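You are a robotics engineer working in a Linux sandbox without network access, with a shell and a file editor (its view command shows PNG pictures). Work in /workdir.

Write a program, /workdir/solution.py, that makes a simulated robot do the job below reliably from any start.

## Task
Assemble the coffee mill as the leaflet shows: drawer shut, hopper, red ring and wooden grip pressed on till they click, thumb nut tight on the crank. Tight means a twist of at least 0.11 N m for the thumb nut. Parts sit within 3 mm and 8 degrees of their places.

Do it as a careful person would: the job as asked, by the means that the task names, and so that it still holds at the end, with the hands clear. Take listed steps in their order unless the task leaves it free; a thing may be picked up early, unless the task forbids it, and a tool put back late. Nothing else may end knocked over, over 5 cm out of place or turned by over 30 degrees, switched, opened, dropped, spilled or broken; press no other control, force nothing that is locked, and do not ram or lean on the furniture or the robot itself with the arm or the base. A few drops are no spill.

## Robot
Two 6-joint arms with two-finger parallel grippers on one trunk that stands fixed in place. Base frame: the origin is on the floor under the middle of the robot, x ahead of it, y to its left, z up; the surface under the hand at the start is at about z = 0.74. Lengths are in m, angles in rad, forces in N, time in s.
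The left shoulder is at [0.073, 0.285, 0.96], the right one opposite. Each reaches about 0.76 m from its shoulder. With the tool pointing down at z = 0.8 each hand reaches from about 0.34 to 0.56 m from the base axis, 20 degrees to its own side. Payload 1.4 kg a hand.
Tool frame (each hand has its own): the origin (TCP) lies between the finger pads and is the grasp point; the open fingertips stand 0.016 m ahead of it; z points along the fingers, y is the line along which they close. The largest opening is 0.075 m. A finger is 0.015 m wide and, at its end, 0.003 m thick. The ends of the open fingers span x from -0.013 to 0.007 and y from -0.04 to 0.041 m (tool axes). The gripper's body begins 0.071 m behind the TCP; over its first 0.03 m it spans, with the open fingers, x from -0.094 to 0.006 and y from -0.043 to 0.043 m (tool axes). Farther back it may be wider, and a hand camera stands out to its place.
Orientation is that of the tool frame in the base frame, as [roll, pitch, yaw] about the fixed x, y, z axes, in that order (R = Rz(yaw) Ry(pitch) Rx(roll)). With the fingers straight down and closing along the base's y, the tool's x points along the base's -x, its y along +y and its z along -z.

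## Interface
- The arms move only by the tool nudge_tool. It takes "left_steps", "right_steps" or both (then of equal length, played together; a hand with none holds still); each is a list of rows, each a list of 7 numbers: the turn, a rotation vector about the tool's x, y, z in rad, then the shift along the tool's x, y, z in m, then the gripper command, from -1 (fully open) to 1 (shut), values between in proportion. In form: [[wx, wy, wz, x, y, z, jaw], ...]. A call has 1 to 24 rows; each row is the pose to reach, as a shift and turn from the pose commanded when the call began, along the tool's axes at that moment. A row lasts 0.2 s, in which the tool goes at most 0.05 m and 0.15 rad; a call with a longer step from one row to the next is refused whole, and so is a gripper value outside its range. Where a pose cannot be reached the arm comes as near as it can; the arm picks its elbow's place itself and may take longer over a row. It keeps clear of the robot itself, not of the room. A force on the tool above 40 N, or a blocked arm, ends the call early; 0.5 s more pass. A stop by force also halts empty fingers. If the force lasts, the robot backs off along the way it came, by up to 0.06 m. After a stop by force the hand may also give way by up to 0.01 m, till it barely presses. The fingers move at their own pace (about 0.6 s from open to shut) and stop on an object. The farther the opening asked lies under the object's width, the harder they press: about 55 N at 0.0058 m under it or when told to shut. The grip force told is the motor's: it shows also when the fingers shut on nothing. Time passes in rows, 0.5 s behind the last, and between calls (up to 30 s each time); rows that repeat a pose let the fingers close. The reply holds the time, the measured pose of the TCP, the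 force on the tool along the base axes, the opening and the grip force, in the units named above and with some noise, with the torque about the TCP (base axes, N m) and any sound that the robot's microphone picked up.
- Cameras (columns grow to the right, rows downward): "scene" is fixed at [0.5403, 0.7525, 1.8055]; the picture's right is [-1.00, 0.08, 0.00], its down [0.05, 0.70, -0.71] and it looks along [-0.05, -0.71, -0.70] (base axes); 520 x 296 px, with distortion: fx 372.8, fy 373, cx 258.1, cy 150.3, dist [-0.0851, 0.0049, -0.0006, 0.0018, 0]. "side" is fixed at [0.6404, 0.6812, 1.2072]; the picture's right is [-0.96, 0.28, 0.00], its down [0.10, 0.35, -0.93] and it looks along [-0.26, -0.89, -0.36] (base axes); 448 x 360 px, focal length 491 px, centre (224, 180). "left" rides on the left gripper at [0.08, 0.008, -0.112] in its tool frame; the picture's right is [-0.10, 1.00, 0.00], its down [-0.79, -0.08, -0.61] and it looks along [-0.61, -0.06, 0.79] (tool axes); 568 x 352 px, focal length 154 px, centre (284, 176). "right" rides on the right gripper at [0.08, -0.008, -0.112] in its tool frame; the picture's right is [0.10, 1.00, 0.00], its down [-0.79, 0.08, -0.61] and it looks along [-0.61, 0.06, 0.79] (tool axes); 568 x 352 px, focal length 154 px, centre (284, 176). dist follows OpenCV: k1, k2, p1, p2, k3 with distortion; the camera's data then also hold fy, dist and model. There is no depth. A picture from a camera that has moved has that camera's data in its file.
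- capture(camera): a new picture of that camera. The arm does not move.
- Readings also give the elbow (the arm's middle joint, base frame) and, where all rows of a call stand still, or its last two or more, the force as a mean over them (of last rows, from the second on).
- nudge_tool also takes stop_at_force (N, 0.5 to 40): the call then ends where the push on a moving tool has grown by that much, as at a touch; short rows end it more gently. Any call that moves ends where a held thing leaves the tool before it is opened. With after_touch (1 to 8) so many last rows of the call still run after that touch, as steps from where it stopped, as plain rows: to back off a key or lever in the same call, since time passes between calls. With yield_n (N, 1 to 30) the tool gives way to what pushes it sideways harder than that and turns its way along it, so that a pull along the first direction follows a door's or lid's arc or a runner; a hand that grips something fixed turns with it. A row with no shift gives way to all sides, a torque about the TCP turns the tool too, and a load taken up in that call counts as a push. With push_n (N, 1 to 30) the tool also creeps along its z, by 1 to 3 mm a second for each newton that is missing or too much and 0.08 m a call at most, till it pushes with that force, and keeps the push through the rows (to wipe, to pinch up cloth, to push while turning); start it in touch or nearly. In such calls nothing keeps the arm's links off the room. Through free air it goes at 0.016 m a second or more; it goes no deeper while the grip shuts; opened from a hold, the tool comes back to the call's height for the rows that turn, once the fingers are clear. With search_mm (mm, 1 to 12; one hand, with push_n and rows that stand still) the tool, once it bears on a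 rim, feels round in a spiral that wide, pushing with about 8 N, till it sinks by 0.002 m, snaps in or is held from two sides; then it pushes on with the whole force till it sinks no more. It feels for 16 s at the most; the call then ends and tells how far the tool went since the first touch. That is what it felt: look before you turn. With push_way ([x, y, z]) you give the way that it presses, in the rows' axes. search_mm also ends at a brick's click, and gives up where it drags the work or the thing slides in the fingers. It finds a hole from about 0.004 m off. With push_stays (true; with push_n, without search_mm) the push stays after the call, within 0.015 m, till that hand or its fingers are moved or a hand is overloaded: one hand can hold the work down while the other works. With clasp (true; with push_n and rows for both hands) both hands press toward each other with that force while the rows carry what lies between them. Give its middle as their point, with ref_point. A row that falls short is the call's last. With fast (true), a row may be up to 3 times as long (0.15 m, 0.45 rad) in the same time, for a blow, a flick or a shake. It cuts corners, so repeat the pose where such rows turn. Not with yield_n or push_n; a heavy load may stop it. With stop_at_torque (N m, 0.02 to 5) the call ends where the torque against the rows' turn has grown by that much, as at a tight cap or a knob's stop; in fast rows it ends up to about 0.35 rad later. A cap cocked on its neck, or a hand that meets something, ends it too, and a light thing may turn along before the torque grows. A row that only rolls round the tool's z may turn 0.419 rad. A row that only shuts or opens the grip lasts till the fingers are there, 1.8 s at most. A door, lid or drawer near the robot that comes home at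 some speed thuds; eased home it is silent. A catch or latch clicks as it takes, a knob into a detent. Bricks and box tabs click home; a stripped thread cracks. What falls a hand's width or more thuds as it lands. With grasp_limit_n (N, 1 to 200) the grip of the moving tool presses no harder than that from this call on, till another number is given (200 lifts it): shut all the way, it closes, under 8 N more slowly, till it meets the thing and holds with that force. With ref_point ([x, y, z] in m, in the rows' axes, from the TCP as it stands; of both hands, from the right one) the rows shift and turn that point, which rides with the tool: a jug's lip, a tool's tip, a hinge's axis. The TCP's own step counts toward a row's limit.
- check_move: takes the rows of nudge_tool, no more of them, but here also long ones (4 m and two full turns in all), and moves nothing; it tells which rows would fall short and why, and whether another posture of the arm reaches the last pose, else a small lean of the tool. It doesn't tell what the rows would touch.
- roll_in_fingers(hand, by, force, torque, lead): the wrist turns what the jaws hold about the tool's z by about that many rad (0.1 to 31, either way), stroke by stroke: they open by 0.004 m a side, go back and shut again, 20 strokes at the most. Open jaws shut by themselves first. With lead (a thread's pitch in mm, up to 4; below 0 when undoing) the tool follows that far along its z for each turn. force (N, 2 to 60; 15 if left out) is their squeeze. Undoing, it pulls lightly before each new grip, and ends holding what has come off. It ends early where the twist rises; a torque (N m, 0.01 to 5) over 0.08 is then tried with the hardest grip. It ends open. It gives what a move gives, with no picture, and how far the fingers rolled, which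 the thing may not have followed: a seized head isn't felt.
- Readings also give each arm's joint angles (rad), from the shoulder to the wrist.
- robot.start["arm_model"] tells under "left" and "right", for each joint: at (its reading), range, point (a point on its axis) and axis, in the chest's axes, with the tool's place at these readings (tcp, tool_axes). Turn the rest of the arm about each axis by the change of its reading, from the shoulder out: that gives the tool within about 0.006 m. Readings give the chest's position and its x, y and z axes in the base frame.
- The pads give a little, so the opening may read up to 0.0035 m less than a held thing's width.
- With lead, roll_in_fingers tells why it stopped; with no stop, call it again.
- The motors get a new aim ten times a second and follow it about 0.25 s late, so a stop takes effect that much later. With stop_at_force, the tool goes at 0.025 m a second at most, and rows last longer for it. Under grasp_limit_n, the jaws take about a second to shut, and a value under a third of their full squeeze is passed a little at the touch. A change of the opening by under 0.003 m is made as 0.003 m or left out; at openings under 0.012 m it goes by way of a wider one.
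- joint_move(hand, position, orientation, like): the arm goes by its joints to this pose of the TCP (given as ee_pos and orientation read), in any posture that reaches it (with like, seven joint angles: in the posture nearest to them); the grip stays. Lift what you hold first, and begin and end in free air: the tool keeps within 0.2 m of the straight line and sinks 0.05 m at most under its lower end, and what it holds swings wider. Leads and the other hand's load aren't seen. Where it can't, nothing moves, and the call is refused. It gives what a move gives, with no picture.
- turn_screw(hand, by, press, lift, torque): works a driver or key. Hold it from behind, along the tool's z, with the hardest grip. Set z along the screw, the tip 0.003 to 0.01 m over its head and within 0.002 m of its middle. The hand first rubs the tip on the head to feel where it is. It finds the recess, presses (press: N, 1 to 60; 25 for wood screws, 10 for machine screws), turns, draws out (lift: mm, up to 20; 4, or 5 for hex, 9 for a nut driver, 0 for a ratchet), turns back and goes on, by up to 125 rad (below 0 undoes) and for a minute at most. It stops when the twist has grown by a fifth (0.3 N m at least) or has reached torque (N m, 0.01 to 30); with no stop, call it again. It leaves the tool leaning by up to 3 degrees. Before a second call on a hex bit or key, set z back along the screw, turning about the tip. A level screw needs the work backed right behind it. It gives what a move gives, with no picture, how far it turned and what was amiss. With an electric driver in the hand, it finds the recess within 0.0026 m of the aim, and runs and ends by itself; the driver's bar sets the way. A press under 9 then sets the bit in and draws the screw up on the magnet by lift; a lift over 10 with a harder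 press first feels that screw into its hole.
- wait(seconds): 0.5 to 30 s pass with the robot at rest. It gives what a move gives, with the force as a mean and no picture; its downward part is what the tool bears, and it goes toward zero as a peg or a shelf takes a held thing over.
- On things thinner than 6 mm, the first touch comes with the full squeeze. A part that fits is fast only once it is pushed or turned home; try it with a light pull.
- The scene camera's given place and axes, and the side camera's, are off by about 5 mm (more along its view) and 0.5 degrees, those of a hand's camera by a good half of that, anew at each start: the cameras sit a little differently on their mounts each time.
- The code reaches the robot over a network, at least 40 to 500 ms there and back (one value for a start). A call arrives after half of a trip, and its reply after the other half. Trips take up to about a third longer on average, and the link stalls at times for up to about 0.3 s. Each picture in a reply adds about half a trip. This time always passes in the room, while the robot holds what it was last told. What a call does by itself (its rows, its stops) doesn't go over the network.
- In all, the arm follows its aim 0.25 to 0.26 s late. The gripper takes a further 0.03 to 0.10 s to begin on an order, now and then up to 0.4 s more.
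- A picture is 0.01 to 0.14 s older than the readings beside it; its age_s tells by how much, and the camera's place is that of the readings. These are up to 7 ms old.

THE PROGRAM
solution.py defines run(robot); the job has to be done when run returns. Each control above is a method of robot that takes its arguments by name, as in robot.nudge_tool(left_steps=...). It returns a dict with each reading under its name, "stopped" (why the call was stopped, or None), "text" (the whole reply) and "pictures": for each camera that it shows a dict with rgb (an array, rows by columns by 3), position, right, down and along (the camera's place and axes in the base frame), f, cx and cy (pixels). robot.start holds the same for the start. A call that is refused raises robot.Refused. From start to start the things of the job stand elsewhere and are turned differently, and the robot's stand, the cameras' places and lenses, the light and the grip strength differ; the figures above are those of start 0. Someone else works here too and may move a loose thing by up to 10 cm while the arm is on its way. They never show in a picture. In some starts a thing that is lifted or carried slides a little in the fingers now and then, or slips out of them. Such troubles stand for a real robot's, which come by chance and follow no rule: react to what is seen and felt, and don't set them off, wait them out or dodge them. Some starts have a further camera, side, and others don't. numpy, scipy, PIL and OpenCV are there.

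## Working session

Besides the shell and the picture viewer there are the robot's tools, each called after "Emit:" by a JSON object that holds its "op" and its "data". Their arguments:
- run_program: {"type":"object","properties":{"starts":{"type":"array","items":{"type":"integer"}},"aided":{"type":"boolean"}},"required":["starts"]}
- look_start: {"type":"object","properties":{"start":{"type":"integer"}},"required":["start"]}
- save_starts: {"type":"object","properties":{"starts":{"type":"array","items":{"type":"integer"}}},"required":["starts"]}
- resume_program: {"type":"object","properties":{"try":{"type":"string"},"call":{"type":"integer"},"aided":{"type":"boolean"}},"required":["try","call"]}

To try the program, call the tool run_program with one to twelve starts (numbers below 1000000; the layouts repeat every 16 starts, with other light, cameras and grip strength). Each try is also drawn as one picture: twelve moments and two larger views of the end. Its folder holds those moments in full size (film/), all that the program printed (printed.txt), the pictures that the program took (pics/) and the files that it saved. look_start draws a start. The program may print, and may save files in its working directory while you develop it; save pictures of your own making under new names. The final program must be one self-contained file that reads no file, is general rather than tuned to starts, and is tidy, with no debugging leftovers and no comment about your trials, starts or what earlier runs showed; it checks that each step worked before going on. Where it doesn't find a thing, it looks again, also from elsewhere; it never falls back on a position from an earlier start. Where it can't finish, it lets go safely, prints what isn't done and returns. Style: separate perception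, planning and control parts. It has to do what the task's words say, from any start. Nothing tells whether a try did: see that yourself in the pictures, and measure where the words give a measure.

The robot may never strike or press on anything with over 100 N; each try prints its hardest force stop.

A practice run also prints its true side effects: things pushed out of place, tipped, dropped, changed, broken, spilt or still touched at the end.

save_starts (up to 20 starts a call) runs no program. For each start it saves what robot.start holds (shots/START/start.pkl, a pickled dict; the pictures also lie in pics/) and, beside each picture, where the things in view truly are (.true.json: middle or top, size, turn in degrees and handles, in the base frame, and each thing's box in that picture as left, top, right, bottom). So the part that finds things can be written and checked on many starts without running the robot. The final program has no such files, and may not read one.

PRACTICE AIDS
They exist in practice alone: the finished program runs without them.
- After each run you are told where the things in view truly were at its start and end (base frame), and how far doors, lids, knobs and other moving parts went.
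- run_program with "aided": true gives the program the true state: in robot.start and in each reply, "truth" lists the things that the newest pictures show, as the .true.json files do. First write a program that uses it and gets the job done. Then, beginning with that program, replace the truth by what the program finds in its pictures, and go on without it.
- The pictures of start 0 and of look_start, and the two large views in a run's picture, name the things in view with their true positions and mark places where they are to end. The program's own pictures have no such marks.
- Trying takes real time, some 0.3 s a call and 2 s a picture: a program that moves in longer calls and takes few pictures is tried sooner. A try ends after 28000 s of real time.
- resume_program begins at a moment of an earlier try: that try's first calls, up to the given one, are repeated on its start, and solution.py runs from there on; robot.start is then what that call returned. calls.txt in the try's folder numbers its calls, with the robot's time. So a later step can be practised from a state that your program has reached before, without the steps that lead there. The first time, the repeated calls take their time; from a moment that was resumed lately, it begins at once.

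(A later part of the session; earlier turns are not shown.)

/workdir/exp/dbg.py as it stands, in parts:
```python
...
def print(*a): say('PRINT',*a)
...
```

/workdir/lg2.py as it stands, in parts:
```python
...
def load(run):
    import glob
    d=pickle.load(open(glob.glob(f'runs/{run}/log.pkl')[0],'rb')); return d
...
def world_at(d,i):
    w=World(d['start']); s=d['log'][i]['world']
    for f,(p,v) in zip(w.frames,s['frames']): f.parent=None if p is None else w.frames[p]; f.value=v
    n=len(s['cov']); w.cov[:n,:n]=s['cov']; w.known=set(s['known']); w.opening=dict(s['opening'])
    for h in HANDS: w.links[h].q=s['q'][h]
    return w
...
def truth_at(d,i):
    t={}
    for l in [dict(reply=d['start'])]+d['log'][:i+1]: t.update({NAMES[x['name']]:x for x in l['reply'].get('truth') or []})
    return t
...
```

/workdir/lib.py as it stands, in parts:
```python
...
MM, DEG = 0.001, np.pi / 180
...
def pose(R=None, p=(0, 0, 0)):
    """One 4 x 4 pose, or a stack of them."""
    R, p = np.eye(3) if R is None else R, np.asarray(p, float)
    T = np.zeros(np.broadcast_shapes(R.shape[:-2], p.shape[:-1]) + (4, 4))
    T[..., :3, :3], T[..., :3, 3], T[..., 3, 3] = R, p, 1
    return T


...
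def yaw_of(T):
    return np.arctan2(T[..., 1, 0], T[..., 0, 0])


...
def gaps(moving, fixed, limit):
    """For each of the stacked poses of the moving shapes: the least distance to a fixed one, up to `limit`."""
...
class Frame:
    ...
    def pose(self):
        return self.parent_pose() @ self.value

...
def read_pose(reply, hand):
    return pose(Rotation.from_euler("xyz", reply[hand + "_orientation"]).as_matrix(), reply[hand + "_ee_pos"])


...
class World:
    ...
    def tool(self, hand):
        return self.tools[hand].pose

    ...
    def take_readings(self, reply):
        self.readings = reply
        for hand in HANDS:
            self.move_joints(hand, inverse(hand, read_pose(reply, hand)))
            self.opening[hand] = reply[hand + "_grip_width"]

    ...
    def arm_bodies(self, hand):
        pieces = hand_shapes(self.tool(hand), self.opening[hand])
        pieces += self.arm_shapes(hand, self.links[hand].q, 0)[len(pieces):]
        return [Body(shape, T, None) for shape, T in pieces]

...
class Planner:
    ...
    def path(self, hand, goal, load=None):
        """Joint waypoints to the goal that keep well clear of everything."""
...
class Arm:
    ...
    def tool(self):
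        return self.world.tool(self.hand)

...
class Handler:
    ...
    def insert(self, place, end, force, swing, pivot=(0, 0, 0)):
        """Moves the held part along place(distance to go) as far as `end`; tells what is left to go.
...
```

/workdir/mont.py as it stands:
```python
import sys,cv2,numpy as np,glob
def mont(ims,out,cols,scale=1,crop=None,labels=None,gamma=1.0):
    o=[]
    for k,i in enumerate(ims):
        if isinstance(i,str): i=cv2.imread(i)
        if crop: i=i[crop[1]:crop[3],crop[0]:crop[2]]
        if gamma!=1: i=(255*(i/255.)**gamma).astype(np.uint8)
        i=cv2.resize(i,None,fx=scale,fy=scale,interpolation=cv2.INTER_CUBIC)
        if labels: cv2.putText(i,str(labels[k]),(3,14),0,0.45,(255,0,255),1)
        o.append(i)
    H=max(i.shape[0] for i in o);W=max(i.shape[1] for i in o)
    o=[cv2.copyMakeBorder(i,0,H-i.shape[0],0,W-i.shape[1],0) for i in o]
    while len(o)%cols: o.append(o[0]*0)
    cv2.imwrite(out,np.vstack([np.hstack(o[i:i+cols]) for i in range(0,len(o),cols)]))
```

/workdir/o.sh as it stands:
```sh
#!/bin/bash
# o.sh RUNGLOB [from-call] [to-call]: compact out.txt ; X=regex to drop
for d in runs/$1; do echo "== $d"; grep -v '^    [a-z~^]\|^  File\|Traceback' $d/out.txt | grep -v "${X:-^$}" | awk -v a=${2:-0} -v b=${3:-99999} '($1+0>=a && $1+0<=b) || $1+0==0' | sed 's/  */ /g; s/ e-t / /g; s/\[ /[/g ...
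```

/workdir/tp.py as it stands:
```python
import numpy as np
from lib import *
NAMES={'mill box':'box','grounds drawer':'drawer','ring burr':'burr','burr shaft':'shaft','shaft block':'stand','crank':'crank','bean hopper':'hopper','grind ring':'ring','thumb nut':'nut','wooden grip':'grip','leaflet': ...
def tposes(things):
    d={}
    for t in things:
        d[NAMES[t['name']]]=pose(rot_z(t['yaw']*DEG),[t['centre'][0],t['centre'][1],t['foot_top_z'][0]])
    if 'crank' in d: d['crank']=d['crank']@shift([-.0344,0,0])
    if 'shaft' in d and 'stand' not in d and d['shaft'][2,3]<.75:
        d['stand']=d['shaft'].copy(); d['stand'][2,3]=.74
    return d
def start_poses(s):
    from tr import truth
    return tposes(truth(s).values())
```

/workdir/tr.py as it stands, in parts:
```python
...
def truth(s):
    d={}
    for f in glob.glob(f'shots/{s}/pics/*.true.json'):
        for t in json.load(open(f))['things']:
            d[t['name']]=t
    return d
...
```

```bash
cd /workdir && X='twist' W=190 ./o.sh 020_start7 | cut -c1-190 | head -120
```

```text
== runs/020_start7
 28 STOCK missing [] 1 box yaw box [-1.8 3.9 0.6] yaw -0 tilt 0/0 foot 0
 28 PICK box right cost 0.5 tilt 12 width 55 from [492.1 -114.2] goal [320. -25. 740.] yaw 135
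 41 lifted w 53.0 box [-2.9 2.7 1.9] yaw 0 tilt 0/0 foot 35
 49 PICK drawer right cost 5.2 tilt 48 width 8 from [767.8 -120.6] goal [540. 89.7 740.] yaw 180
 60 !! the drawer: the fingers didn't get the drawer
 63 PICK drawer right cost 5.3 tilt 48 width 8 from [766.1 -122.5] goal [480. 119.7 740.] yaw 180
 72 !! the drawer: the fingers didn't get the drawer
 75 PICK drawer right cost 5.2 tilt 48 width 8 from [766.6 -123.] goal [540. 89.7 740.] yaw 180
 78 look right drawer 0.23
 78 !! the drawer: not where it was: drawer
 84 find drawer lean 0 0.84 4 drawer [-2.2 4.5 0.7] yaw -1 tilt 0/0 foot 0
 84 PICK drawer right cost 5.3 tilt 51 width 8 from [771. -146.8] goal [540. 89.7 740.] yaw 180
 87 look right stand 0.41 burr 0.54
 90 look right burr 0.45
 99 lifted w 7.0 drawer [-1.9 3.3 0.3] yaw 0 tilt 1/1 foot 36
110 PICK drawer left cost 0.0 tilt 12 width 12 from [540.5 92.8] goal [417.9 71.6 751.] yaw 135
114 look left drawer 0.17
114 !! the drawer: not where it was: drawer
121 find drawer lean 0 0.90 4 drawer [-2.6 4.7 0.7] yaw -0 tilt 0/0 foot 0
121 PICK drawer left cost 0.7 tilt 30 width 12 from [617.4 100.4] goal [417.9 71.5 751.] yaw 135
135 lifted w 11.3 drawer [-2.8 4.6 1.2] yaw 0 tilt 1/0 foot 37
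139 aligned [0.3 -0.2 -0.] drawer [-1.7 4.4 0.5] yaw -0 tilt 1/1 foot 14 box [-2.4 2.9 0.2] y
142 aligned [0.3 0.1 -0.7] drawer [-2.1 4.2 -0.2] yaw 0 tilt 1/1 foot 13 box [-2.4 2.8 0.2] y
148 inserted left 42.8 drawer [-1.9 3.2 0.1] yaw 0 tilt 0/1 foot 10
163 look left right left 0.43
163 SHUT drawer [-2.1 3.9 0.4] yaw 0 tilt 0/0 foot 10 [-0.7 -0.6 -0.2]
163 PICK burr right cost 0.8 tilt 30 width 38 from [663.1 -241.8] goal [322.3 -23.8 824.5] yaw 135
178 lifted w 37.0 burr [-1.5 2.4 -0.4] yaw 0 tilt 1/0 foot 40
191 aligned [-0.7 0.1 -0.1] burr [-3. 2.9 -0.4] yaw 1 tilt 0/1 foot 102 box [-2.3 2.7 0.3] y
197 inserted left 1.3 burr [-3.7 4.4 -0.] yaw 1 tilt 0/1 foot 86
202 SEATED burr [-3.1 2.7 -0.3] yaw 3 tilt 1/0 foot 84 match 0.93 [-0.2 -0.1 83.4]
202 PICK shaft right cost 2.3 tilt 45 width 8 from [666.3 -39.9] goal [322.7 -24.3 798.1] yaw 15
217 lifted w 7.0 shaft [-2.1 3.8 1.8] yaw -1 tilt 1/1 foot 44
225 aligned [0.1 1.5 1.4] shaft [-3.1 3.1 1.3] yaw -1 tilt 0/0 foot 113 box [-2. 2.5 0.3] y
239 aligned [-0.3 0.3 0.3] shaft [-2.3 2.7 1.1] yaw -1 tilt 0/0 foot 89 box [-2. 2.3 0.3] y
246 inserted left 5.5 shaft [-2.1 2.4 0.3] yaw 3 tilt 0/1 foot 63
247 !! the shaft: the shaft sticks 5 mm above its seat
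250 PICK shaft right cost 2.1 tilt 45 width 8 from [320.9 -25.9] goal [323. -24.7 798.1] yaw -15
251 lifted w 6.7 shaft [-1.9 2. 1.4] yaw 3 tilt 0/1 foot 192
258 aligned [-1.1 1.2 0.6] shaft [-2.2 2.6 -0.5] yaw 3 tilt 0/0 foot 113 box [-2. 2.3 0.3] y
281 aligned [-0.3 -0.7 -0.3] shaft [-2.2 2.8 -0.5] yaw 4 tilt 0/0 foot 90 box [-2. 2.2 0.4] y
284 inserted left 0.2 shaft [-3.1 3. 0.] yaw 4 tilt 0/0 foot 58
289 SEATED shaft [-2.9 2.6 -0.7] yaw 4 tilt 0/0 foot 58 match 0.88 [-0.2 -0.2 57.5]
289 PICK hopper right cost 0.7 tilt 0 width 17 from [335.3 -378.5] goal [240. -210. 740.] yaw -90
302 lifted w 16.3 hopper [-3.6 2.2 0.3] yaw 0 tilt 0/0 foot 40
303 >> stopped in row 9 (right hand): the held thing left the tool; the commanded pose is now the measured one
303 !! the hopper: the right arm stopped: stopped in row 9 (right hand): the held thing left the tool; the commanded pose is now the measured one
311 find hopper lean 0 0.92 4 hopper [-2.8 2.2 0.7] yaw -0 tilt 0/0 foot 0
311 PICK hopper right cost 1.1 tilt 6 width 17 from [323.2 -301.8] goal [270. -210. 740.] yaw 90
317 look right crank 0.54
317 !! the hopper: not where it was: crank
323 find crank lean 0 0.95 4 crank [-2. 3. -0.1] yaw 0 tilt 0/0 foot 0
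323 PICK hopper right cost 1.1 tilt 6 width 17 from [322.6 -301.9] goal [270. -210. 740.] yaw 90
329 look right crank 0.54
329 !! the hopper: not where it was: crank
335 find crank lean 0 0.95 4 crank [-2.1 2.8 -0.1] yaw 0 tilt 0/0 foot 0
335 PICK hopper right cost 0.6 tilt 0 width 17 from [322.6 -301.9] goal [240. -210. 740.] yaw 90
348 lifted w 16.3 hopper [-1.1 1.5 -1.2] yaw -3 tilt 3/0 foot 38
356 PICK hopper left cost 0.1 tilt 18 width 17 from [239.7 -208.6] goal [322.7 -23.9 824.6] yaw 135
372 lifted w 16.3 hopper [-3.7 3. 0.7] yaw 0 tilt 0/0 foot 40
380 aligned [-0.1 0.7 -0.3] hopper [-3.1 2.8 0.1] yaw 0 tilt 0/1 foot 192 box [-2.3 2.9 0.4] y
386 aligned [-0.4 -0.7 -0.4] hopper [-2.4 3.4 -0.] yaw -0 tilt 0/0 foot 144 box [-2.3 2.9 0.4] y
393 inserted left 0.8 hopper [-2.6 2.4 0.2] yaw 0 tilt 0/0 foot 85
398 >> heard: snap
399 pressed True hopper [-2.6 2.1 -0.2] yaw -0 tilt 0/0 foot 84
404 SEATED hopper [-2.5 3. 0.] yaw 0 tilt 0/0 foot 84 match 0.92 [0.1 -0.1 84.]
404 PICK ring right cost 0.0 tilt 12 width 29 from [447.5 -270.6] goal [322.7 -24. 885.4] yaw 45
418 >> stopped in row 6 (right hand): the held thing left the tool; the commanded pose is now the measured one
418 !! the ring: the right arm stopped: stopped in row 6 (right hand): the held thing left the tool; the commanded pose is now the measured one
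427 find ring lean 0 0.93 4 ring [-2.2 2.5 -0.3] yaw -0 tilt 0/0 foot 0
427 find ring lean 90 0.62 4 ring [-1.8 7.3 7.9] yaw -0 tilt 89/0 foot 0
427 PICK ring right cost 0.0 tilt 12 width 29 from [447.8 -272.5] goal [323. -24. 885.5] yaw 45
430 look right box 0.53
438 lifted w 27.1 ring [-1.4 2.5 -0.6] yaw 0 tilt 0/0 foot 39
465 aligned [0.2 0.5 -0.1] ring [-2.9 2.5 0.1] yaw 0 tilt 0/1 foot 187 box [-2.3 3. 0.4] y
469 inserted left 1.3 ring [-2.1 1.4 -0.5] yaw 0 tilt 0/1 foot 147
474 >> heard: snap
475 pressed True ring [-2.7 1.9 -0.6] yaw 0 tilt 0/1 foot 146
480 SEATED ring [-2.1 3.3 -0.4] yaw 0 tilt 0/0 foot 146 match 0.96 [0.2 -0.2 145.8]
480 PICK crank right cost 0.2 tilt 12 width 11 from [533.6 -275.7] goal [323.1 -24. 899.] yaw 75
494 lifted w 11.0 crank [-2.2 4.3 0.8] yaw 0 tilt 0/0 foot 40
495 >> stopped in row 3 (right hand): the held thing left the tool; the commanded pose is now the measured one
495 !! the crank: the right arm stopped: stopped in row 3 (right hand): the held thing left the tool; the commanded pose is now the measured one
503 find crank lean 0 0.92 4 crank [-1.5 2.3 -0.1] yaw 0 tilt 0/0 foot 0
503 PICK crank right cost 0.3 tilt 12 width 11 from [539.4 -263.5] goal [323. -23.9 899.] yaw 75
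515 lifted w 11.0 crank [-2.1 4.3 0.4] yaw -0 tilt 0/0 foot 38
530 aligned [-0.3 0.6 -0.2] crank [-2.7 2.9 0.8] yaw 0 tilt 0/1 foot 185 box [-2.3 3. 0.4] y
534 inserted left 1.3 crank [-2.5 2.2 0.3] yaw -0 tilt 0/1 foot 160
539 SEATED crank [-2.4 3.5 -0.2] yaw -0 tilt 10/10 foot 147 match 0.97 [-0.2 0. 160.9]
539 PICK nut right cost 0.6 tilt 0 width 23 from [461.4 -546.7] goal [323.1 -24.3 909.1] yaw 0
552 lifted w 21.6 nut [-2.5 2.3 0.5] yaw -0 tilt 0/0 foot 37
588 aligned [-0.1 -0.3 -0.] nut [-3. 3.5 0.2] yaw 0 tilt 0/1 foot 185 box [-2.2 2.8 0.4] y
589 inserted left 5.9 nut [-3.4 3.6 0.6] yaw 0 tilt 0/0 foot 175
612 run_down right nutz 170 c 58 s-c -13 n-s 152 tilt 1 box [0.325, -0.027] 135.0
649 tighten right nutz 170 c 58 s-c -16 n-s -36 tilt 0 box [0.325, -0.027] 135.0
651 crank 57.5 nutz 170 c 58 s-c -16 n-s -36 tilt 0 box [0.325, -0.027] 135.0
666 look left right box 0.08 hopper 0.13 drawer 0.11 ring 0.31 nut 0.12
666 crank 60.0 nutz 169 c 29 s-c -15 n-s -36 tilt 1 box [0.307, -0.003] 166.0
669 crank 60.0 nutz 169 c 31 s-c -15 n-s -36 tilt 1 box [0.307, -0.003] 166.0
672 crank 60.0 nutz 170 c 34 s-c -15 n-s -36 tilt 2 box [0.307, -0.003] 166.0
675 crank 60.0 nutz 170 c 35 s-c -15 n-s -36 tilt 2 box [0.307, -0.004] 165.0
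678 crank 60.0 nutz 171 c 37 s-c -15 n-s -36 tilt 2 box [0.307, -0.004] 165.0
682 centre_crank right nutz 170 c 35 s-c -15 n-s -35 tilt 1 box [0.309, -0.002] 164.0
684 crank -155.0 nutz 170 c 35 s-c -15 n-s -35 tilt 1 box [0.309, -0.002] 164.0
692 crank 65.0 nutz 170 c 33 s-c -15 n-s -35 tilt 0 box [0.308, -0.002] 164.0
698 crank 155.0 nutz 170 c 33 s-c -16 n-s -34 tilt 0 box [0.308, -0.002] 164.0
705 crank 60.0 nutz 170 c 30 s-c -15 n-s -34 tilt 0 box [0.308, -0.002] 164.0
710 point_crank right nutz 170 c 29 s-c -15 n-s -34 tilt 0 box [0.308, -0.002] 164.0
712 look left right crank 0.34
712 SEATED nut [14.2 -22. 0.7] yaw -0 tilt 0/0 foot 170 match -1.00 [-0.3 -0.2 169.9]
716 find box lean 0 0.72 4 box [-2.3 3.5 0.3] yaw 0 tilt 0/0 foot 0
716 PICK grip right cost 0.1 tilt 18 width 30 from [557.7 -413.4] goal [306.8 71.6 909.1] yaw 74
731 lifted w 28.1 grip [-1.7 3. 1.6] yaw -0 tilt 0/0 foot 39
736 look right left crank 0.28
743 look right left crank 0.34
747 look right left crank 0.28
747 aligned [-0.5 0.3 -0.1] grip [-3.1 3.4 0.3] yaw 0 tilt 0/0 foot 188 box [-2.5 3. 0.3] y
749 inserted left -1.5 grip [-3.9 2.8 1.] yaw -0 tilt 0/0 foot 167
759 pressed False grip [-3.1 2.7 0.9] yaw -0 tilt 4/4 foot 146
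```

```bash
cd /workdir && W=190 ./o.sh 020_start10 330 | cut -c1-190 | awk 'NR%1==0' | grep -v "twist 0.1[678]" | head -100
```

```text
== runs/020_start10
355 aligned [-0.1 0.6 -0.2] nut [-2.5 -3.1 1.] yaw -0 tilt 0/1 foot 185 box [-2.1 -2.9 0.5] y
357 inserted left 5.9 nut [-3.3 -3.2 0.6] yaw -0 tilt 0/0 foot 175
362 twist 0.017 Mz 0.02 nutz 173 c 57 s-c -2 n-s 152 tilt 9 box [0.303, 0.005] 165.0
364 twist 0.017 Mz 0.02 nutz 173 c 57 s-c -2 n-s -56 tilt 9 box [0.303, 0.005] 165.0
366 twist 0.018 Mz 0.01 nutz 172 c 57 s-c -2 n-s 96 tilt 9 box [0.303, 0.005] 165.0
368 twist 0.015 Mz 0.03 nutz 172 c 57 s-c -2 n-s -112 tilt 9 box [0.303, 0.005] 165.0
370 twist 0.014 Mz 0.06 nutz 172 c 57 s-c -4 n-s 42 tilt 7 box [0.303, 0.005] 165.0
372 twist 0.015 Mz -0.01 nutz 171 c 57 s-c -6 n-s -164 tilt 5 box [0.303, 0.005] 165.0
374 twist 0.015 Mz 0.07 nutz 171 c 58 s-c -9 n-s -11 tilt 3 box [0.303, 0.005] 165.0
376 twist 0.015 Mz 0.06 nutz 170 c 57 s-c -12 n-s 143 tilt 1 box [0.303, 0.005] 165.0
378 twist 0.080 Mz 0.18 nutz 170 c 55 s-c -13 n-s -52 tilt 1 box [0.303, 0.005] 165.0
379 run_down right nutz 170 c 56 s-c -13 n-s -52 tilt 1 box [0.303, 0.005] 165.0
381 twist 0.074 Mz 0.13 nutz 170 c 55 s-c -13 n-s -56 tilt 0 box [0.303, 0.005] 165.0
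382 twist 0.079 Mz 0.19 nutz 170 c 55 s-c -13 n-s -62 tilt 0 box [0.303, 0.005] 165.0
383 twist 0.084 Mz 0.17 nutz 170 c 55 s-c -13 n-s -68 tilt 0 box [0.303, 0.005] 165.0
384 twist 0.089 Mz 0.09 nutz 170 c 54 s-c -13 n-s -73 tilt 1 box [0.303, 0.005] 165.0
385 twist 0.090 Mz 0.19 nutz 170 c 54 s-c -13 n-s -78 tilt 0 box [0.303, 0.005] 165.0
386 twist 0.097 Mz 0.23 nutz 170 c 54 s-c -13 n-s -84 tilt 1 box [0.303, 0.005] 165.0
387 twist 0.106 Mz 0.21 nutz 170 c 54 s-c -14 n-s -89 tilt 1 box [0.303, 0.005] 165.0
388 twist 0.111 Mz 0.21 nutz 170 c 53 s-c -13 n-s -95 tilt 1 box [0.303, 0.005] 165.0
389 twist 0.121 Mz 0.17 nutz 170 c 53 s-c -13 n-s -101 tilt 1 box [0.303, 0.005] 165.0
390 twist 0.125 Mz 0.20 nutz 170 c 53 s-c -13 n-s -107 tilt 1 box [0.303, 0.005] 165.0
391 twist 0.135 Mz 0.25 nutz 170 c 53 s-c -14 n-s -112 tilt 1 box [0.303, 0.005] 165.0
392 twist 0.138 Mz 0.23 nutz 170 c 53 s-c -14 n-s -118 tilt 0 box [0.303, 0.005] 165.0
393 twist 0.148 Mz 0.25 nutz 170 c 52 s-c -13 n-s -124 tilt 0 box [0.303, 0.005] 165.0
394 twist 0.154 Mz 0.28 nutz 170 c 52 s-c -13 n-s -130 tilt 0 box [0.303, 0.005] 165.0
395 twist 0.156 Mz 0.26 nutz 170 c 52 s-c -13 n-s -136 tilt 0 box [0.303, 0.005] 165.0
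412 twist 0.240 Mz 0.38 nutz 169 c 49 s-c -19 n-s 133 tilt 1 box [0.303, 0.005] 165.0
414 tighten right nutz 170 c 55 s-c -19 n-s 133 tilt 0 box [0.303, 0.005] 165.0
416 crank 54.7 nutz 170 c 55 s-c -19 n-s 133 tilt 0 box [0.303, 0.005] 165.0
431 crank 4.4 nutz 170 c 7 s-c -19 n-s 133 tilt 1 box [0.287, 0.0] 153.0
434 look left right nut 0.46
434 crank 7.8 nutz 170 c 8 s-c -18 n-s 133 tilt 1 box [0.287, 0.0] 153.0
434 twist 0.034 Mz -0.07 nutz 170 c 8 s-c -18 n-s 133 tilt 1 box [0.287, 0.0] 153.0
437 crank 11.6 nutz 170 c 12 s-c -19 n-s 133 tilt 1 box [0.287, 0.0] 153.0
437 twist 0.033 Mz 0.00 nutz 170 c 12 s-c -19 n-s 133 tilt 1 box [0.287, 0.0] 153.0
440 crank 15.3 nutz 170 c 16 s-c -19 n-s 133 tilt 1 box [0.287, 0.0] 153.0
440 twist 0.032 Mz -0.03 nutz 170 c 16 s-c -19 n-s 133 tilt 1 box [0.287, 0.0] 153.0
443 crank 19.6 nutz 170 c 20 s-c -19 n-s 134 tilt 1 box [0.287, 0.0] 153.0
443 twist 0.033 Mz -0.02 nutz 170 c 20 s-c -19 n-s 134 tilt 1 box [0.287, 0.0] 153.0
446 crank 23.4 nutz 170 c 24 s-c -19 n-s 133 tilt 1 box [0.287, 0.0] 153.0
446 twist 0.038 Mz -0.02 nutz 170 c 24 s-c -19 n-s 133 tilt 1 box [0.287, 0.0] 153.0
449 crank 28.0 nutz 170 c 28 s-c -19 n-s 134 tilt 1 box [0.287, 0.0] 153.0
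449 twist 0.035 Mz -0.03 nutz 170 c 28 s-c -19 n-s 134 tilt 1 box [0.287, 0.0] 153.0
452 crank 31.8 nutz 170 c 32 s-c -18 n-s 133 tilt 1 box [0.287, 0.0] 153.0
452 twist 0.030 Mz -0.03 nutz 170 c 32 s-c -18 n-s 133 tilt 1 box [0.287, 0.0] 153.0
455 crank 34.9 nutz 170 c 36 s-c -19 n-s 133 tilt 1 box [0.287, 0.0] 153.0
455 twist 0.019 Mz 0.01 nutz 170 c 36 s-c -19 n-s 133 tilt 1 box [0.287, 0.0] 153.0
458 crank 38.8 nutz 170 c 39 s-c -18 n-s 133 tilt 1 box [0.287, 0.0] 153.0
458 twist 0.010 Mz -0.06 nutz 170 c 39 s-c -18 n-s 133 tilt 1 box [0.287, 0.0] 153.0
461 crank 43.0 nutz 170 c 44 s-c -19 n-s 133 tilt 1 box [0.287, 0.0] 153.0
461 twist 0.007 Mz -0.04 nutz 170 c 44 s-c -19 n-s 133 tilt 1 box [0.287, 0.0] 153.0
464 crank 46.6 nutz 170 c 47 s-c -18 n-s 133 tilt 1 box [0.287, 0.0] 153.0
464 twist 0.008 Mz -0.06 nutz 170 c 47 s-c -18 n-s 133 tilt 1 box [0.287, 0.0] 153.0
467 crank 51.0 nutz 170 c 51 s-c -18 n-s 133 tilt 1 box [0.287, 0.0] 153.0
467 twist 0.010 Mz -0.05 nutz 170 c 51 s-c -18 n-s 133 tilt 1 box [0.287, 0.0] 153.0
471 centre_crank right nutz 170 c 44 s-c -17 n-s 133 tilt 0 box [0.287, 0.0] 153.0
473 crank 43.6 nutz 170 c 44 s-c -17 n-s 133 tilt 0 box [0.287, 0.0] 153.0
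480 crank -127.1 nutz 170 c -127 s-c -15 n-s 133 tilt 0 box [0.287, 0.0] 153.0
488 crank 153.0 nutz 170 c 153 s-c -15 n-s 133 tilt 1 box [0.287, 0.0] 153.0
489 point_crank right nutz 170 c 153 s-c -15 n-s 133 tilt 1 box [0.287, 0.0] 153.0
491 SEATED nut [-1.1 -2.9 0.3] yaw -0 tilt 0/1 foot 170 match 0.83 [-0.4 0.2 169.4]
491 PICK grip right cost 0.1 tilt 18 width 30 from [595.6 -331.9] goal [222.1 29.6 909.5] yaw 63
504 lifted w 28.7 grip [-2.3 -5.8 0.7] yaw 0 tilt 3/3 foot 39
521 aligned [0.3 -0.1 -0.1] grip [-1.8 -3.3 0.5] yaw 0 tilt 1/5 foot 187 box [-2.4 -2.8 0.5] y
523 inserted left 1.4 grip [-2.3 -3.6 -0.] yaw 0 tilt 0/5 foot 170
528 >> heard: snap, pop
529 pressed True grip [-1.7 -4.2 0.2] yaw -0 tilt 1/2 foot 166
534 SEATED grip [-1.9 -2.8 -0.8] yaw -0 tilt 1/1 foot 170 match 0.92 [70.5 -0.2 168.7]
539 The mill is assembled.
539 VERDICT dr 1,-21,10/0/0 bu 0,-1,84/0/0 sh 0,0,58/-15/1 ho 0,0,85/0/0 ri 1,0,146/0/0 cr 35,-0,160/0/1 nu 1,0,170/0/1 gr 71,0,170/0/1
539 wall 1563 cpu 102
```

```bash
cd /workdir && cat > pc.py <<'E'
import sys
from lg2 import *
d=load(sys.argv[1]); a,b=int(sys.argv[2]),int(sys.argv[3]); names=sys.argv[4].split(',')
for i in range(a-1,b):
    l=d['log'][i]
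    if l['call']=='capture': print(i+1,'cap',l['args']['camera']); continue
    r=l['reply']; t=truth_at(d,i); h=[k for k in l['args'] if k.endswith('steps')][0][:-6]
    T=read_pose(r,h)
    print(i+1,h[0],len(l['args'][h+'_steps']),(T[:3,3]*1e3-[0,0,740]).round(0),'yaw %.0f w %.1f'%(yaw_of(T)/DEG,r[h+'_grip_width']*1e3),'F',np.round(r[h+'_wrist_force']),' | '.join('%s %s %.0f/%s'%(n[:3],(np.array(t[n]['centre'])*1e3-[0,0,740]).round(0),t[n]['yaw'],t[n]['tilt']) for n in names))
E
python pc.py 020_start10 413 432 box,crank; python pc.py 020_start7 649 667 box,crank
```

```text
413 r 4 [297.  12. 194.] yaw 149 w 21.8 F [-2. -2. -0.] box [303.   5.  48.] 165/0 | cra [323.  33. 172.] 52/1
414 r 2 [297.  12. 194.] yaw 149 w 43.6 F [ 0. -0.  0.] box [303.   5.  48.] 165/0 | cra [323.  34. 172.] 55/0
415 cap left
416 cap right
417 r 16 [296.  11. 191.] yaw -135 w 35.6 F [0. 0. 0.] box [303.   5.  48.] 165/0 | cra [323.  34. 172.] 55/0
418 r 15 [296.  12. 190.] yaw -135 w 35.6 F [ 0.  1. -0.] box [303.   5.  48.] 165/0 | cra [323.  34. 172.] 55/0
419 r 2 [296.  12. 190.] yaw -135 w 45.5 F [ 1.  1. -0.] box [303.   5.  48.] 165/0 | cra [323.  34. 172.] 55/0
420 r 3 [296.  13. 170.] yaw -134 w 45.5 F [1. 1. 0.] box [303.   5.  48.] 165/0 | cra [323.  34. 172.] 55/0
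421 r 15 [296.  12. 169.] yaw -134 w 45.5 F [0. 0. 0.] box [303.   5.  48.] 165/0 | cra [323.  34. 172.] 55/0
422 r 15 [295.  13. 169.] yaw -134 w 45.5 F [-0. -0. -0.] box [303.   5.  48.] 165/0 | cra [323.  34. 172.] 56/0
423 l 5 [352.  53. 196.] yaw 156 w 4.3 F [-2. -0. -3.] box [303.   5.  48.] 165/0 | cra [322.  35. 172.] 57/0
424 r 2 [295.  12. 170.] yaw -134 w 27.7 F [ 1. -1. -0.] box [303.   5.  48.] 165/0 | cra [322.  34. 172.] 57/0
425 r 10 [285.   7. 171.] yaw -178 w 27.1 F [-2. -2.  1.] box [287.   0.  48.] 153/0 | cra [321.   6. 172.] 8/1
426 l 6 [352.  50. 164.] yaw 156 w 4.6 F [-1.  0.  2.] box [287.   0.  48.] 153/0 | cra [321.   6. 172.] 8/1
427 l 15 [351.  50. 160.] yaw 156 w 4.6 F [ 2. -0. -1.] box [287.   0.  48.] 153/0 | cra [321.   5. 172.] 7/1
428 l 15 [349.  50. 162.] yaw 156 w 4.6 F [-1.  1. -0.] box [287.   0.  48.] 153/0 | cra [321.   5. 172.] 7/1
429 l 15 [352.  50. 162.] yaw 156 w 4.6 F [-1.  0. -0.] box [287.   0.  48.] 153/0 | cra [321.   5. 172.] 7/1
430 cap left
431 cap right
432 r 3 [280.   7. 172.] yaw -176 w 26.7 F [2. 1. 3.] box [287.   0.  48.] 153/0 | cra [320.   4. 172.] 8/1
649 r 2 [322. -23. 190.] yaw 137 w 44.4 F [-1. -0. -1.] box [325. -27.  48.] 135/0 | cra [344.   2. 172.] 58/0
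650 cap left
651 cap right
652 r 19 [324. -23. 190.] yaw -126 w 36.2 F [-2. -2. -1.] box [325. -27.  48.] 135/0 | cra [344.   2. 172.] 58/0
653 r 15 [324. -22. 190.] yaw -126 w 36.2 F [ 0. -0. -1.] box [325. -27.  48.] 135/0 | cra [344.   2. 172.] 58/0
654 r 2 [325. -22. 190.] yaw -126 w 46.3 F [ 1. -1. -0.] box [325. -27.  48.] 135/0 | cra [344.   2. 172.] 58/0
655 r 3 [325. -19. 170.] yaw -126 w 46.3 F [ 1. -0.  1.] box [325. -27.  48.] 135/0 | cra [344.   2. 172.] 58/0
656 r 15 [324. -21. 168.] yaw -126 w 46.3 F [-0. -0. -0.] box [325. -27.  48.] 135/0 | cra [344.   2. 172.] 58/0
657 l 6 [371.  21. 189.] yaw 154 w 3.1 F [-2.  0. -3.] box [325. -27.  48.] 135/0 | cra [342.   3. 172.] 62/0
658 r 2 [324. -21. 168.] yaw -126 w 28.3 F [-0. -1.  0.] box [325. -27.  48.] 135/0 | cra [342.   4. 172.] 62/0
659 r 10 [315.   2. 170.] yaw -163 w 28.3 F [-2. 12. -1.] box [317.   3.  48.] 157/0 | cra [348.  15. 172.] 24/1
660 l 6 [384.  14. 168.] yaw 155 w 3.6 F [ 4. -2.  2.] box [307.  -2.  48.] 165/0 | cra [340.  10. 172.] 23/1
661 l 15 [378.  14. 163.] yaw 155 w 3.4 F [ 1. -2.  1.] box [307.  -2.  48.] 166/0 | cra [337.  13. 171.] 29/1
662 l 15 [378.  15. 160.] yaw 154 w 3.4 F [ 5. -1.  1.] box [307.  -3.  48.] 166/0 | cra [337.  13. 171.] 29/1
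663 l 15 [378.  16. 158.] yaw 155 w 3.4 F [ 3. -2.  1.] box [307.  -3.  48.] 166/0 | cra [337.  13. 171.] 29/1
664 l 15 [378.  15. 158.] yaw 154 w 3.4 F [ 4. -3.  0.] box [307.  -3.  48.] 166/0 | cra [337.  13. 171.] 29/1
665 cap left
666 cap right
667 r 3 [306.  -3. 169.] yaw -167 w 28.3 F [-7.  4. -3.] box [307.  -3.  48.] 166/0 | cra [337.  14. 172.] 31/1
```

```bash
cd /workdir
cat > /tmp/g.py <<'E'
import sys; sys.path.insert(0,'/workdir')
from lg2 import *
N='f1 f2 palm cam wrist fore upper'.split()
for run,c,calls in (('020_start10',415,(414,422,423,424,425,429)),('020_start7',650,(649,656,657,658,659))):
    d=load(run); w=world_at(d,c)
    for i in calls:
        w.take_readings(d['log'][i-1]['reply'])
        L,R=w.arm_bodies('left'),w.arm_bodies('right')
        g=np.array([[gaps([(a.shape,a.pose[None])],[b],.05)[0] for b in R] for a in L])*1e3
        k=np.unravel_index(g.argmin(),g.shape); print(run,i,'L',N[k[0]],'R',N[k[1]],g.min().round(1), (w.tool('left')[:3,3]*1e3).round(), w.tool('left')[:3,2], w.tool('left')[:3,0])
E
python /tmp/g.py
```

```text
020_start10 414 L f1 R f2 22.9 [350.  46. 900.] [-0.38 -0.84 -0.4 ] [-0.91  0.42 -0.02]
020_start10 422 L palm R palm 8.3 [350.  46. 900.] [-0.38 -0.84 -0.4 ] [-0.91  0.42 -0.02]
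020_start10 423 L f1 R palm 1.6 [349.  51. 932.] [-0.38 -0.82 -0.42] [-0.91  0.42  0.  ]
020_start10 424 L f1 R palm 1.6 [348.  52. 933.] [-0.39 -0.82 -0.42] [-0.91  0.42  0.01]
020_start10 425 L f1 R f2 4.8 [355.  49. 940.] [-0.37 -0.84 -0.41] [-0.91  0.41 -0.01]
020_start10 429 L palm R f2 19.7 [348.  49. 897.] [-0.38 -0.83 -0.41] [-0.91  0.42  0.  ]
020_start7 649 L f1 R f2 24.9 [369.  21. 896.] [-0.38 -0.8  -0.46] [-0.9   0.43 -0.  ]
020_start7 656 L palm R palm 6.0 [368.  21. 895.] [-0.38 -0.8  -0.46] [-0.9   0.43 -0.  ]
020_start7 657 L f1 R palm 2.3 [367.  25. 927.] [-0.38 -0.79 -0.49] [-0.9   0.43  0.02]
020_start7 658 L f1 R palm 2.1 [368.  25. 927.] [-0.38 -0.79 -0.49] [-0.9   0.43  0.02]
020_start7 659 L f1 R f2 -2.3 [394.  12. 934.] [-0.31 -0.83 -0.47] [-0.9   0.41 -0.13]
```

```bash
cd /workdir && X='twist\|aligned' W=170 ./o.sh 020_start2 | head -70
```

```text
== runs/020_start2
 28 STOCK missing [] 1 box yaw box [3.9 1.6 0.7] yaw 0 tilt 0/0 foot 0
 28 PICK box right cost 0.6 tilt 42 width 55 from [570.9 -11.4] goal [300. -25. 740.] yaw 15
 43 lifted w 52.8 box [3.5 -0.2 2.5] yaw -0 tilt 1/1 foot 31
 53 PICK drawer left cost 1.6 tilt 6 width 12 from [464.9 352.4] goal [269.7 240.2 740.] yaw 60
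 67 lifted w 11.3 drawer [2.8 2.4 -0.1] yaw 1 tilt 1/0 foot 39
 75 PICK drawer right cost 0.7 tilt 30 width 12 from [272. 238.9] goal [337.3 -154.9 751.] yaw 15
 91 lifted w 11.2 drawer [3.5 0.6 0.2] yaw -1 tilt 1/0 foot 37
108 inserted left 43.1 drawer [2.4 0.2 -0.2] yaw 0 tilt 0/0 foot 10
122 look left right right 0.23
122 SHUT drawer [3. -1. 0.4] yaw -0 tilt 0/0 foot 10 [0.4 -0.4 -0.1]
122 PICK burr left cost 0.0 tilt 12 width 38 from [413.3 168.4] goal [303.1 -22.5 824.4] yaw 15
126 !! the burr: not where it was: burr
133 find burr lean 0 0.80 4 burr [3.2 1.5 0.1] yaw 0 tilt 0/0 foot 0
133 PICK burr left cost 0.0 tilt 12 width 38 from [413.2 168.5] goal [303.1 -22.4 824.5] yaw 15
147 lifted w 36.0 burr [2.7 2.1 0.8] yaw 0 tilt 2/0 foot 39
151 look left right hopper 0.53
169 inserted left -0.7 burr [3. 0.1 -1.1] yaw -0 tilt 0/0 foot 85
174 SEATED burr [3.5 1.3 -0.5] yaw 0 tilt 1/0 foot 84 match 0.97 [0.3 -0.6 83.3]
174 PICK shaft left cost 0.7 tilt 30 width 8 from [628.2 361.2] goal [303. -22.1 798.1] yaw -15
188 lifted w 7.0 shaft [5.6 2.7 0.9] yaw 1 tilt 0/0 foot 43
222 inserted left -0.1 shaft [3.8 1.1 -0.3] yaw 1 tilt 0/0 foot 58
227 SEATED shaft [3.4 0.9 -0.7] yaw 1 tilt 0/0 foot 58 match 0.86 [-0. -0.1 57.6]
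227 PICK hopper right cost 0.4 tilt 18 width 17 from [530.3 -308.8] goal [303.1 -21.9 824.5] yaw 15
242 lifted w 16.3 hopper [3.4 -2.1 0.7] yaw -0 tilt 0/0 foot 36
243 >> stopped in row 6 (right hand): the held thing left the tool; the commanded pose is now the measured one
243 !! the hopper: the right arm stopped: stopped in row 6 (right hand): the held thing left the tool; the commanded pose is now the measured one
252 find hopper lean 0 0.57 4 hopper [4.7 -14.6 -7.2] yaw 83 tilt 0/74 foot -30
252 PICK hopper right cost 0.1 tilt 18 width 17 from [438.7 -316.6] goal [303. -22. 824.5] yaw 15
255 look right hopper 0.29
255 !! the hopper: not where it was: hopper
261 find hopper lean 0 0.58 4 hopper [0.8 -6.7 -7.2] yaw -52 tilt 0/74 foot -30
261 PICK hopper right cost 0.2 tilt 18 width 17 from [434.8 -308.7] goal [303. -21.9 824.5] yaw 15
264 look right hopper 0.28
267 look right hopper 0.28
267 !! the hopper: not where it was: hopper
273 find hopper lean 0 0.57 4 hopper [2.2 -5. -6.2] yaw -46 tilt 0/74 foot -30
273 PICK hopper right cost 0.3 tilt 18 width 17 from [431.2 -322.] goal [303. -22.1 824.6] yaw 15
276 look right hopper 0.26
279 look right hopper 0.27 box 0.44 drawer 0.14
279 !! the hopper: not where it was: box, burr, drawer, hopper, shaft
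285 find box lean 0 0.82 4 box [3.1 1. 0.3] yaw -0 tilt 0/0 foot 0
285 find hopper lean 0 0.61 4 hopper [3.3 -3.9 -7.2] yaw 55 tilt 0/74 foot -31
285 PICK hopper right cost 0.2 tilt 18 width 17 from [454.3 -351.9] goal [303. -22.3 824.5] yaw 15
288 look right hopper 0.42
291 look right hopper 0.18
291 !! the hopper: not where it was: hopper
297 find hopper lean 0 0.59 4 hopper [3.5 -7.2 -7.2] yaw 19 tilt 0/74 foot -17
297 PICK hopper right cost 0.2 tilt 18 width 17 from [441.5 -338.2] goal [303.1 -22.4 824.6] yaw 15
300 look right hopper 0.51
303 look right hopper 0.43
308 !! the hopper: the fingers didn't get the hopper
311 PICK hopper right cost 0.2 tilt 18 width 17 from [434.7 -335.3] goal [303.5 -22.6 824.6] yaw 15
314 look right hopper 0.17
314 !! the hopper: not where it was: hopper
320 find hopper lean 0 0.56 4 hopper [4.8 -6.5 -7.2] yaw -66 tilt 0/74 foot -30
320 PICK hopper right cost 0.2 tilt 18 width 17 from [441.8 -306.5] goal [303.5 -22.7 824.6] yaw 15
322 >> stops so far: 1, the hardest at 40 N / stopped in row 5 (right hand): the force on the tool passed its limit at 40 N (the readings are from after the stop); the co
322 !! the hopper: the right arm stopped: stopped in row 5 (right hand): the force on the tool passed its limit at 40 N (the readings are from after the stop); the comman
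323 >> stops so far: 1, the hardest at 40 N
323 Not done: hopper, ring, crank, nut, grip
323 VERDICT dr 1,-20,10/0/0 bu -0,-1,84/0/0 sh 0,0,58/-31/0 ho 59,-298,-30/82/74 ri 275,190,0/0/0 cr 223,95,0/101/0 nu 109,20,0/0/0 gr 75,93,0/0/0
323 wall 712 cpu 70
```

```bash
cd /workdir && X='aligned' W=120 ./o.sh 020_start3 395 | grep -v "twist 0.0[0-3]" | head -60
```

```text
== runs/020_start3
405 inserted left 1.2 crank [-2.8 3.5 0.4] yaw 0 tilt 0/1 foot 159
410 SEATED crank [-2. 2.8 -0.1] yaw 0 tilt 10/10 foot 147 match 0.98 [-0.1 0.1 161.2]
410 PICK nut right cost 0.8 tilt -0 width 23 from [535.4 -48.4] goal [300.4 -49.5 909.5] yaw 91
425 lifted w 21.3 nut [-0.1 1.7 -0.8] yaw 0 tilt 0/1 foot 42
449 inserted left 5.8 nut [-2.8 3. 1.1] yaw 0 tilt 0/0 foot 175
473 twist 0.044 Mz 0.19 nutz 170 c 84 s-c -13 n-s -163 tilt 1 box [0.303, -0.053] 47.0
475 twist 0.057 Mz 0.20 nutz 170 c 83 s-c -13 n-s 152 tilt 0 box [0.303, -0.053] 47.0
477 twist 0.065 Mz 0.09 nutz 169 c 83 s-c -15 n-s 44 tilt 1 box [0.303, -0.053] 47.0
479 twist 0.075 Mz 0.15 nutz 169 c 82 s-c -15 n-s 29 tilt 1 box [0.303, -0.053] 47.0
480 run_down right nutz 170 c 84 s-c -15 n-s 30 tilt 0 box [0.303, -0.053] 47.0
482 twist 0.068 Mz 0.21 nutz 169 c 83 s-c -15 n-s 26 tilt 0 box [0.303, -0.053] 47.0
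483 twist 0.076 Mz 0.22 nutz 169 c 82 s-c -15 n-s 22 tilt 0 box [0.303, -0.053] 47.0
484 twist 0.084 Mz 0.28 nutz 169 c 82 s-c -15 n-s 16 tilt 0 box [0.303, -0.053] 47.0
485 twist 0.090 Mz 0.22 nutz 169 c 81 s-c -14 n-s 11 tilt 1 box [0.303, -0.053] 47.0
486 twist 0.101 Mz 0.20 nutz 169 c 81 s-c -15 n-s 6 tilt 1 box [0.303, -0.053] 47.0
487 twist 0.106 Mz 0.22 nutz 169 c 81 s-c -15 n-s 0 tilt 1 box [0.303, -0.053] 47.0
488 twist 0.108 Mz 0.24 nutz 169 c 80 s-c -14 n-s -4 tilt 1 box [0.303, -0.053] 47.0
489 twist 0.123 Mz 0.28 nutz 169 c 80 s-c -16 n-s -4 tilt 1 box [0.303, -0.053] 47.0
490 twist 0.155 Mz 0.29 nutz 169 c 78 s-c -17 n-s -3 tilt 1 box [0.303, -0.053] 47.0
491 twist 0.182 Mz 0.34 nutz 169 c 76 s-c -18 n-s -4 tilt 1 box [0.303, -0.053] 47.0
492 twist 0.213 Mz 0.41 nutz 169 c 74 s-c -20 n-s -4 tilt 1 box [0.303, -0.053] 47.0
494 tighten right nutz 170 c 81 s-c -20 n-s -4 tilt 0 box [0.303, -0.053] 47.0
496 crank 81.1 nutz 170 c 81 s-c -20 n-s -4 tilt 0 box [0.303, -0.053] 47.0
509 crank 40.9 nutz 170 c 41 s-c -20 n-s -4 tilt 0 box [0.303, -0.052] 47.0
512 crank 43.6 nutz 170 c 44 s-c -21 n-s -3 tilt 0 box [0.303, -0.052] 47.0
515 crank 47.9 nutz 170 c 48 s-c -21 n-s -3 tilt 0 box [0.303, -0.052] 47.0
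518 crank 52.1 nutz 170 c 52 s-c -20 n-s -4 tilt 0 box [0.303, -0.052] 47.0
521 crank 54.4 nutz 170 c 55 s-c -21 n-s -3 tilt 0 box [0.303, -0.052] 47.0
521 twist -0.013 Mz -0.05 nutz 170 c 55 s-c -21 n-s -3 tilt 0 box [0.303, -0.052] 47.0
524 crank 55.3 nutz 170 c 55 s-c -20 n-s -3 tilt 0 box [0.303, -0.052] 47.0
524 twist -0.030 Mz -0.06 nutz 170 c 55 s-c -20 n-s -3 tilt 0 box [0.303, -0.052] 47.0
527 crank 56.0 nutz 170 c 56 s-c -20 n-s -3 tilt 0 box [0.303, -0.052] 47.0
527 twist -0.041 Mz -0.06 nutz 170 c 56 s-c -20 n-s -3 tilt 0 box [0.303, -0.052] 47.0
530 crank 56.1 nutz 170 c 56 s-c -19 n-s -4 tilt 0 box [0.303, -0.052] 47.0
530 twist -0.046 Mz -0.08 nutz 170 c 56 s-c -19 n-s -4 tilt 0 box [0.303, -0.052] 47.0
533 crank 56.2 nutz 170 c 57 s-c -20 n-s -4 tilt 0 box [0.303, -0.052] 47.0
537 centre_crank right nutz 170 c 50 s-c -20 n-s -4 tilt 1 box [0.303, -0.052] 47.0
539 crank 49.2 nutz 170 c 50 s-c -20 n-s -4 tilt 1 box [0.303, -0.052] 47.0
540 point_crank right nutz 170 c 50 s-c -20 n-s -4 tilt 1 box [0.303, -0.052] 47.0
542 SEATED nut [-2.4 2.3 0.8] yaw 0 tilt 1/1 foot 170 match 1.00 [0. 0.2 170.1]
542 PICK grip right cost 0.0 tilt 11 width 30 from [511. -189.8] goal [346.5 3.9 909.3] yaw 34
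546 look right drawer 0.50
555 lifted w 28.1 grip [-2.5 2.1 1.1] yaw 0 tilt 0/0 foot 37
565 inserted left 1.1 grip [-2.3 1. 0.7] yaw 0 tilt 1/1 foot 170
569 >> heard: snap
570 pressed True grip [-3.3 2.2 0.2] yaw 0 tilt 1/1 foot 168
575 SEATED grip [-2.8 2.1 0.3] yaw 0 tilt 1/1 foot 168 match 1.00 [70.3 3.5 168.9]
577 The mill is assembled.
577 VERDICT dr -0,-21,10/0/0 bu 0,0,84/2/0 sh 0,0,58/-17/1 ho 0,0,84/0/0 ri 0,0,146/0/1 cr 35,2,158/2/1 nu 0,0,170/0/1 g
577 wall 1510 cpu 89
```

```bash
cd /workdir && (W=60 ./o.sh 020_start10 396 413; W=60 ./o.sh 020_start7 606 649) | sed 's/twist //; s/nutz 1.. //; s/ tilt.*//' | paste - - | column -t | cut -c1-130; python pc.py 020_start2 240 246 hopper
```

```text
240 r 4 [ 527. -308.   57.] yaw -104 w 16.3 F [-1.  0. -2.] hop [ 526. -308.   31.] 75/0
241 r 5 [ 527. -310.   94.] yaw -104 w 16.3 F [-0. -0. -3.] hop [ 526. -308.   66.] 75/0
242 cap right
243 r 15 [ 504. -238.  139.] yaw -116 w 0.0 F [ 2. -0.  0.] hop [ 434. -302.   38.] 97/74
244 r 4 [ 505. -238.  141.] yaw -116 w 0.0 F [-3. -2. -0.] hop [ 434. -302.   38.] 97/74
245 r 2 [ 506. -237.  141.] yaw -116 w 20.0 F [ 2. -1. -1.] hop [ 434. -302.   38.] 97/74
246 r 9 [ 505. -238.  207.] yaw -116 w 20.0 F [-3. -0. -2.] hop [ 434. -302.   38.] 97/74bash: column: command not found
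```

```bash
cd /workdir && (W=60 ./o.sh 020_start10 396 413; W=60 ./o.sh 020_start7 606 649) | sed 's/twist //; s/nutz 1.. //; s/ tilt.*//; s/Mz //; s/ c / /; s/s-c //; s/n-s //' | paste -d'|' - - - - | cut -c1-160
```

```text
== runs/020_start10|396 0.162 0.31 52 -14 -140|397 0.162 0.28 52 -14 -146|398 0.168 0.30 52 -14 -152
399 0.172 0.25 52 -14 -159|400 0.173 0.23 52 -14 -164|401 0.177 0.26 51 -14 -170|402 0.181 0.26 51 -14 -175
403 0.183 0.31 51 -14 179|404 0.182 0.18 51 -14 172|405 0.180 0.18 51 -14 166|406 0.179 0.21 51 -14 160
407 0.174 0.19 51 -14 154|408 0.174 0.22 51 -14 148|409 0.176 0.22 51 -15 143|410 0.175 0.17 51 -15 138
411 0.185 0.27 51 -16 133|412 0.240 0.38 49 -19 133|== runs/020_start7|607 0.039 0.05 59 -9 179
609 0.040 0.05 59 -12 -25|611 0.102 0.09 57 -13 151|612 run_down right 58 -13 152|614 0.102 0.20 57 -13 148
615 0.124 0.16 56 -13 143|616 0.129 0.15 56 -14 138|617 0.131 0.14 55 -13 133|618 0.135 0.17 55 -13 127
619 0.134 0.21 55 -13 121|620 0.137 0.19 55 -13 115|621 0.138 0.18 55 -14 110|622 0.144 0.14 55 -14 105
623 0.145 0.19 54 -13 99|624 0.149 0.18 54 -13 93|625 0.156 0.25 54 -13 87|626 0.157 0.18 54 -13 81
627 0.162 0.25 54 -14 76|628 0.166 0.26 54 -14 70|629 0.167 0.20 54 -14 65|630 0.172 0.31 54 -14 59
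631 0.175 0.25 53 -13 53|632 0.178 0.31 53 -14 48|633 0.181 0.30 53 -14 43|634 0.186 0.24 53 -14 37
635 0.186 0.22 53 -14 31|636 0.188 0.27 53 -14 25|637 0.190 0.30 53 -14 19|638 0.197 0.17 53 -15 14
639 0.189 0.22 53 -15 8|640 0.183 0.21 53 -15 2|641 0.183 0.21 53 -15 -4|642 0.183 0.23 53 -15 -9
643 0.185 0.26 53 -15 -16|644 0.186 0.17 53 -15 -21|645 0.191 0.24 53 -15 -28|646 0.197 0.21 52 -15 -32
647 0.210 0.27 52 -16 -36|649 tighten right 58 -16 -36||
```

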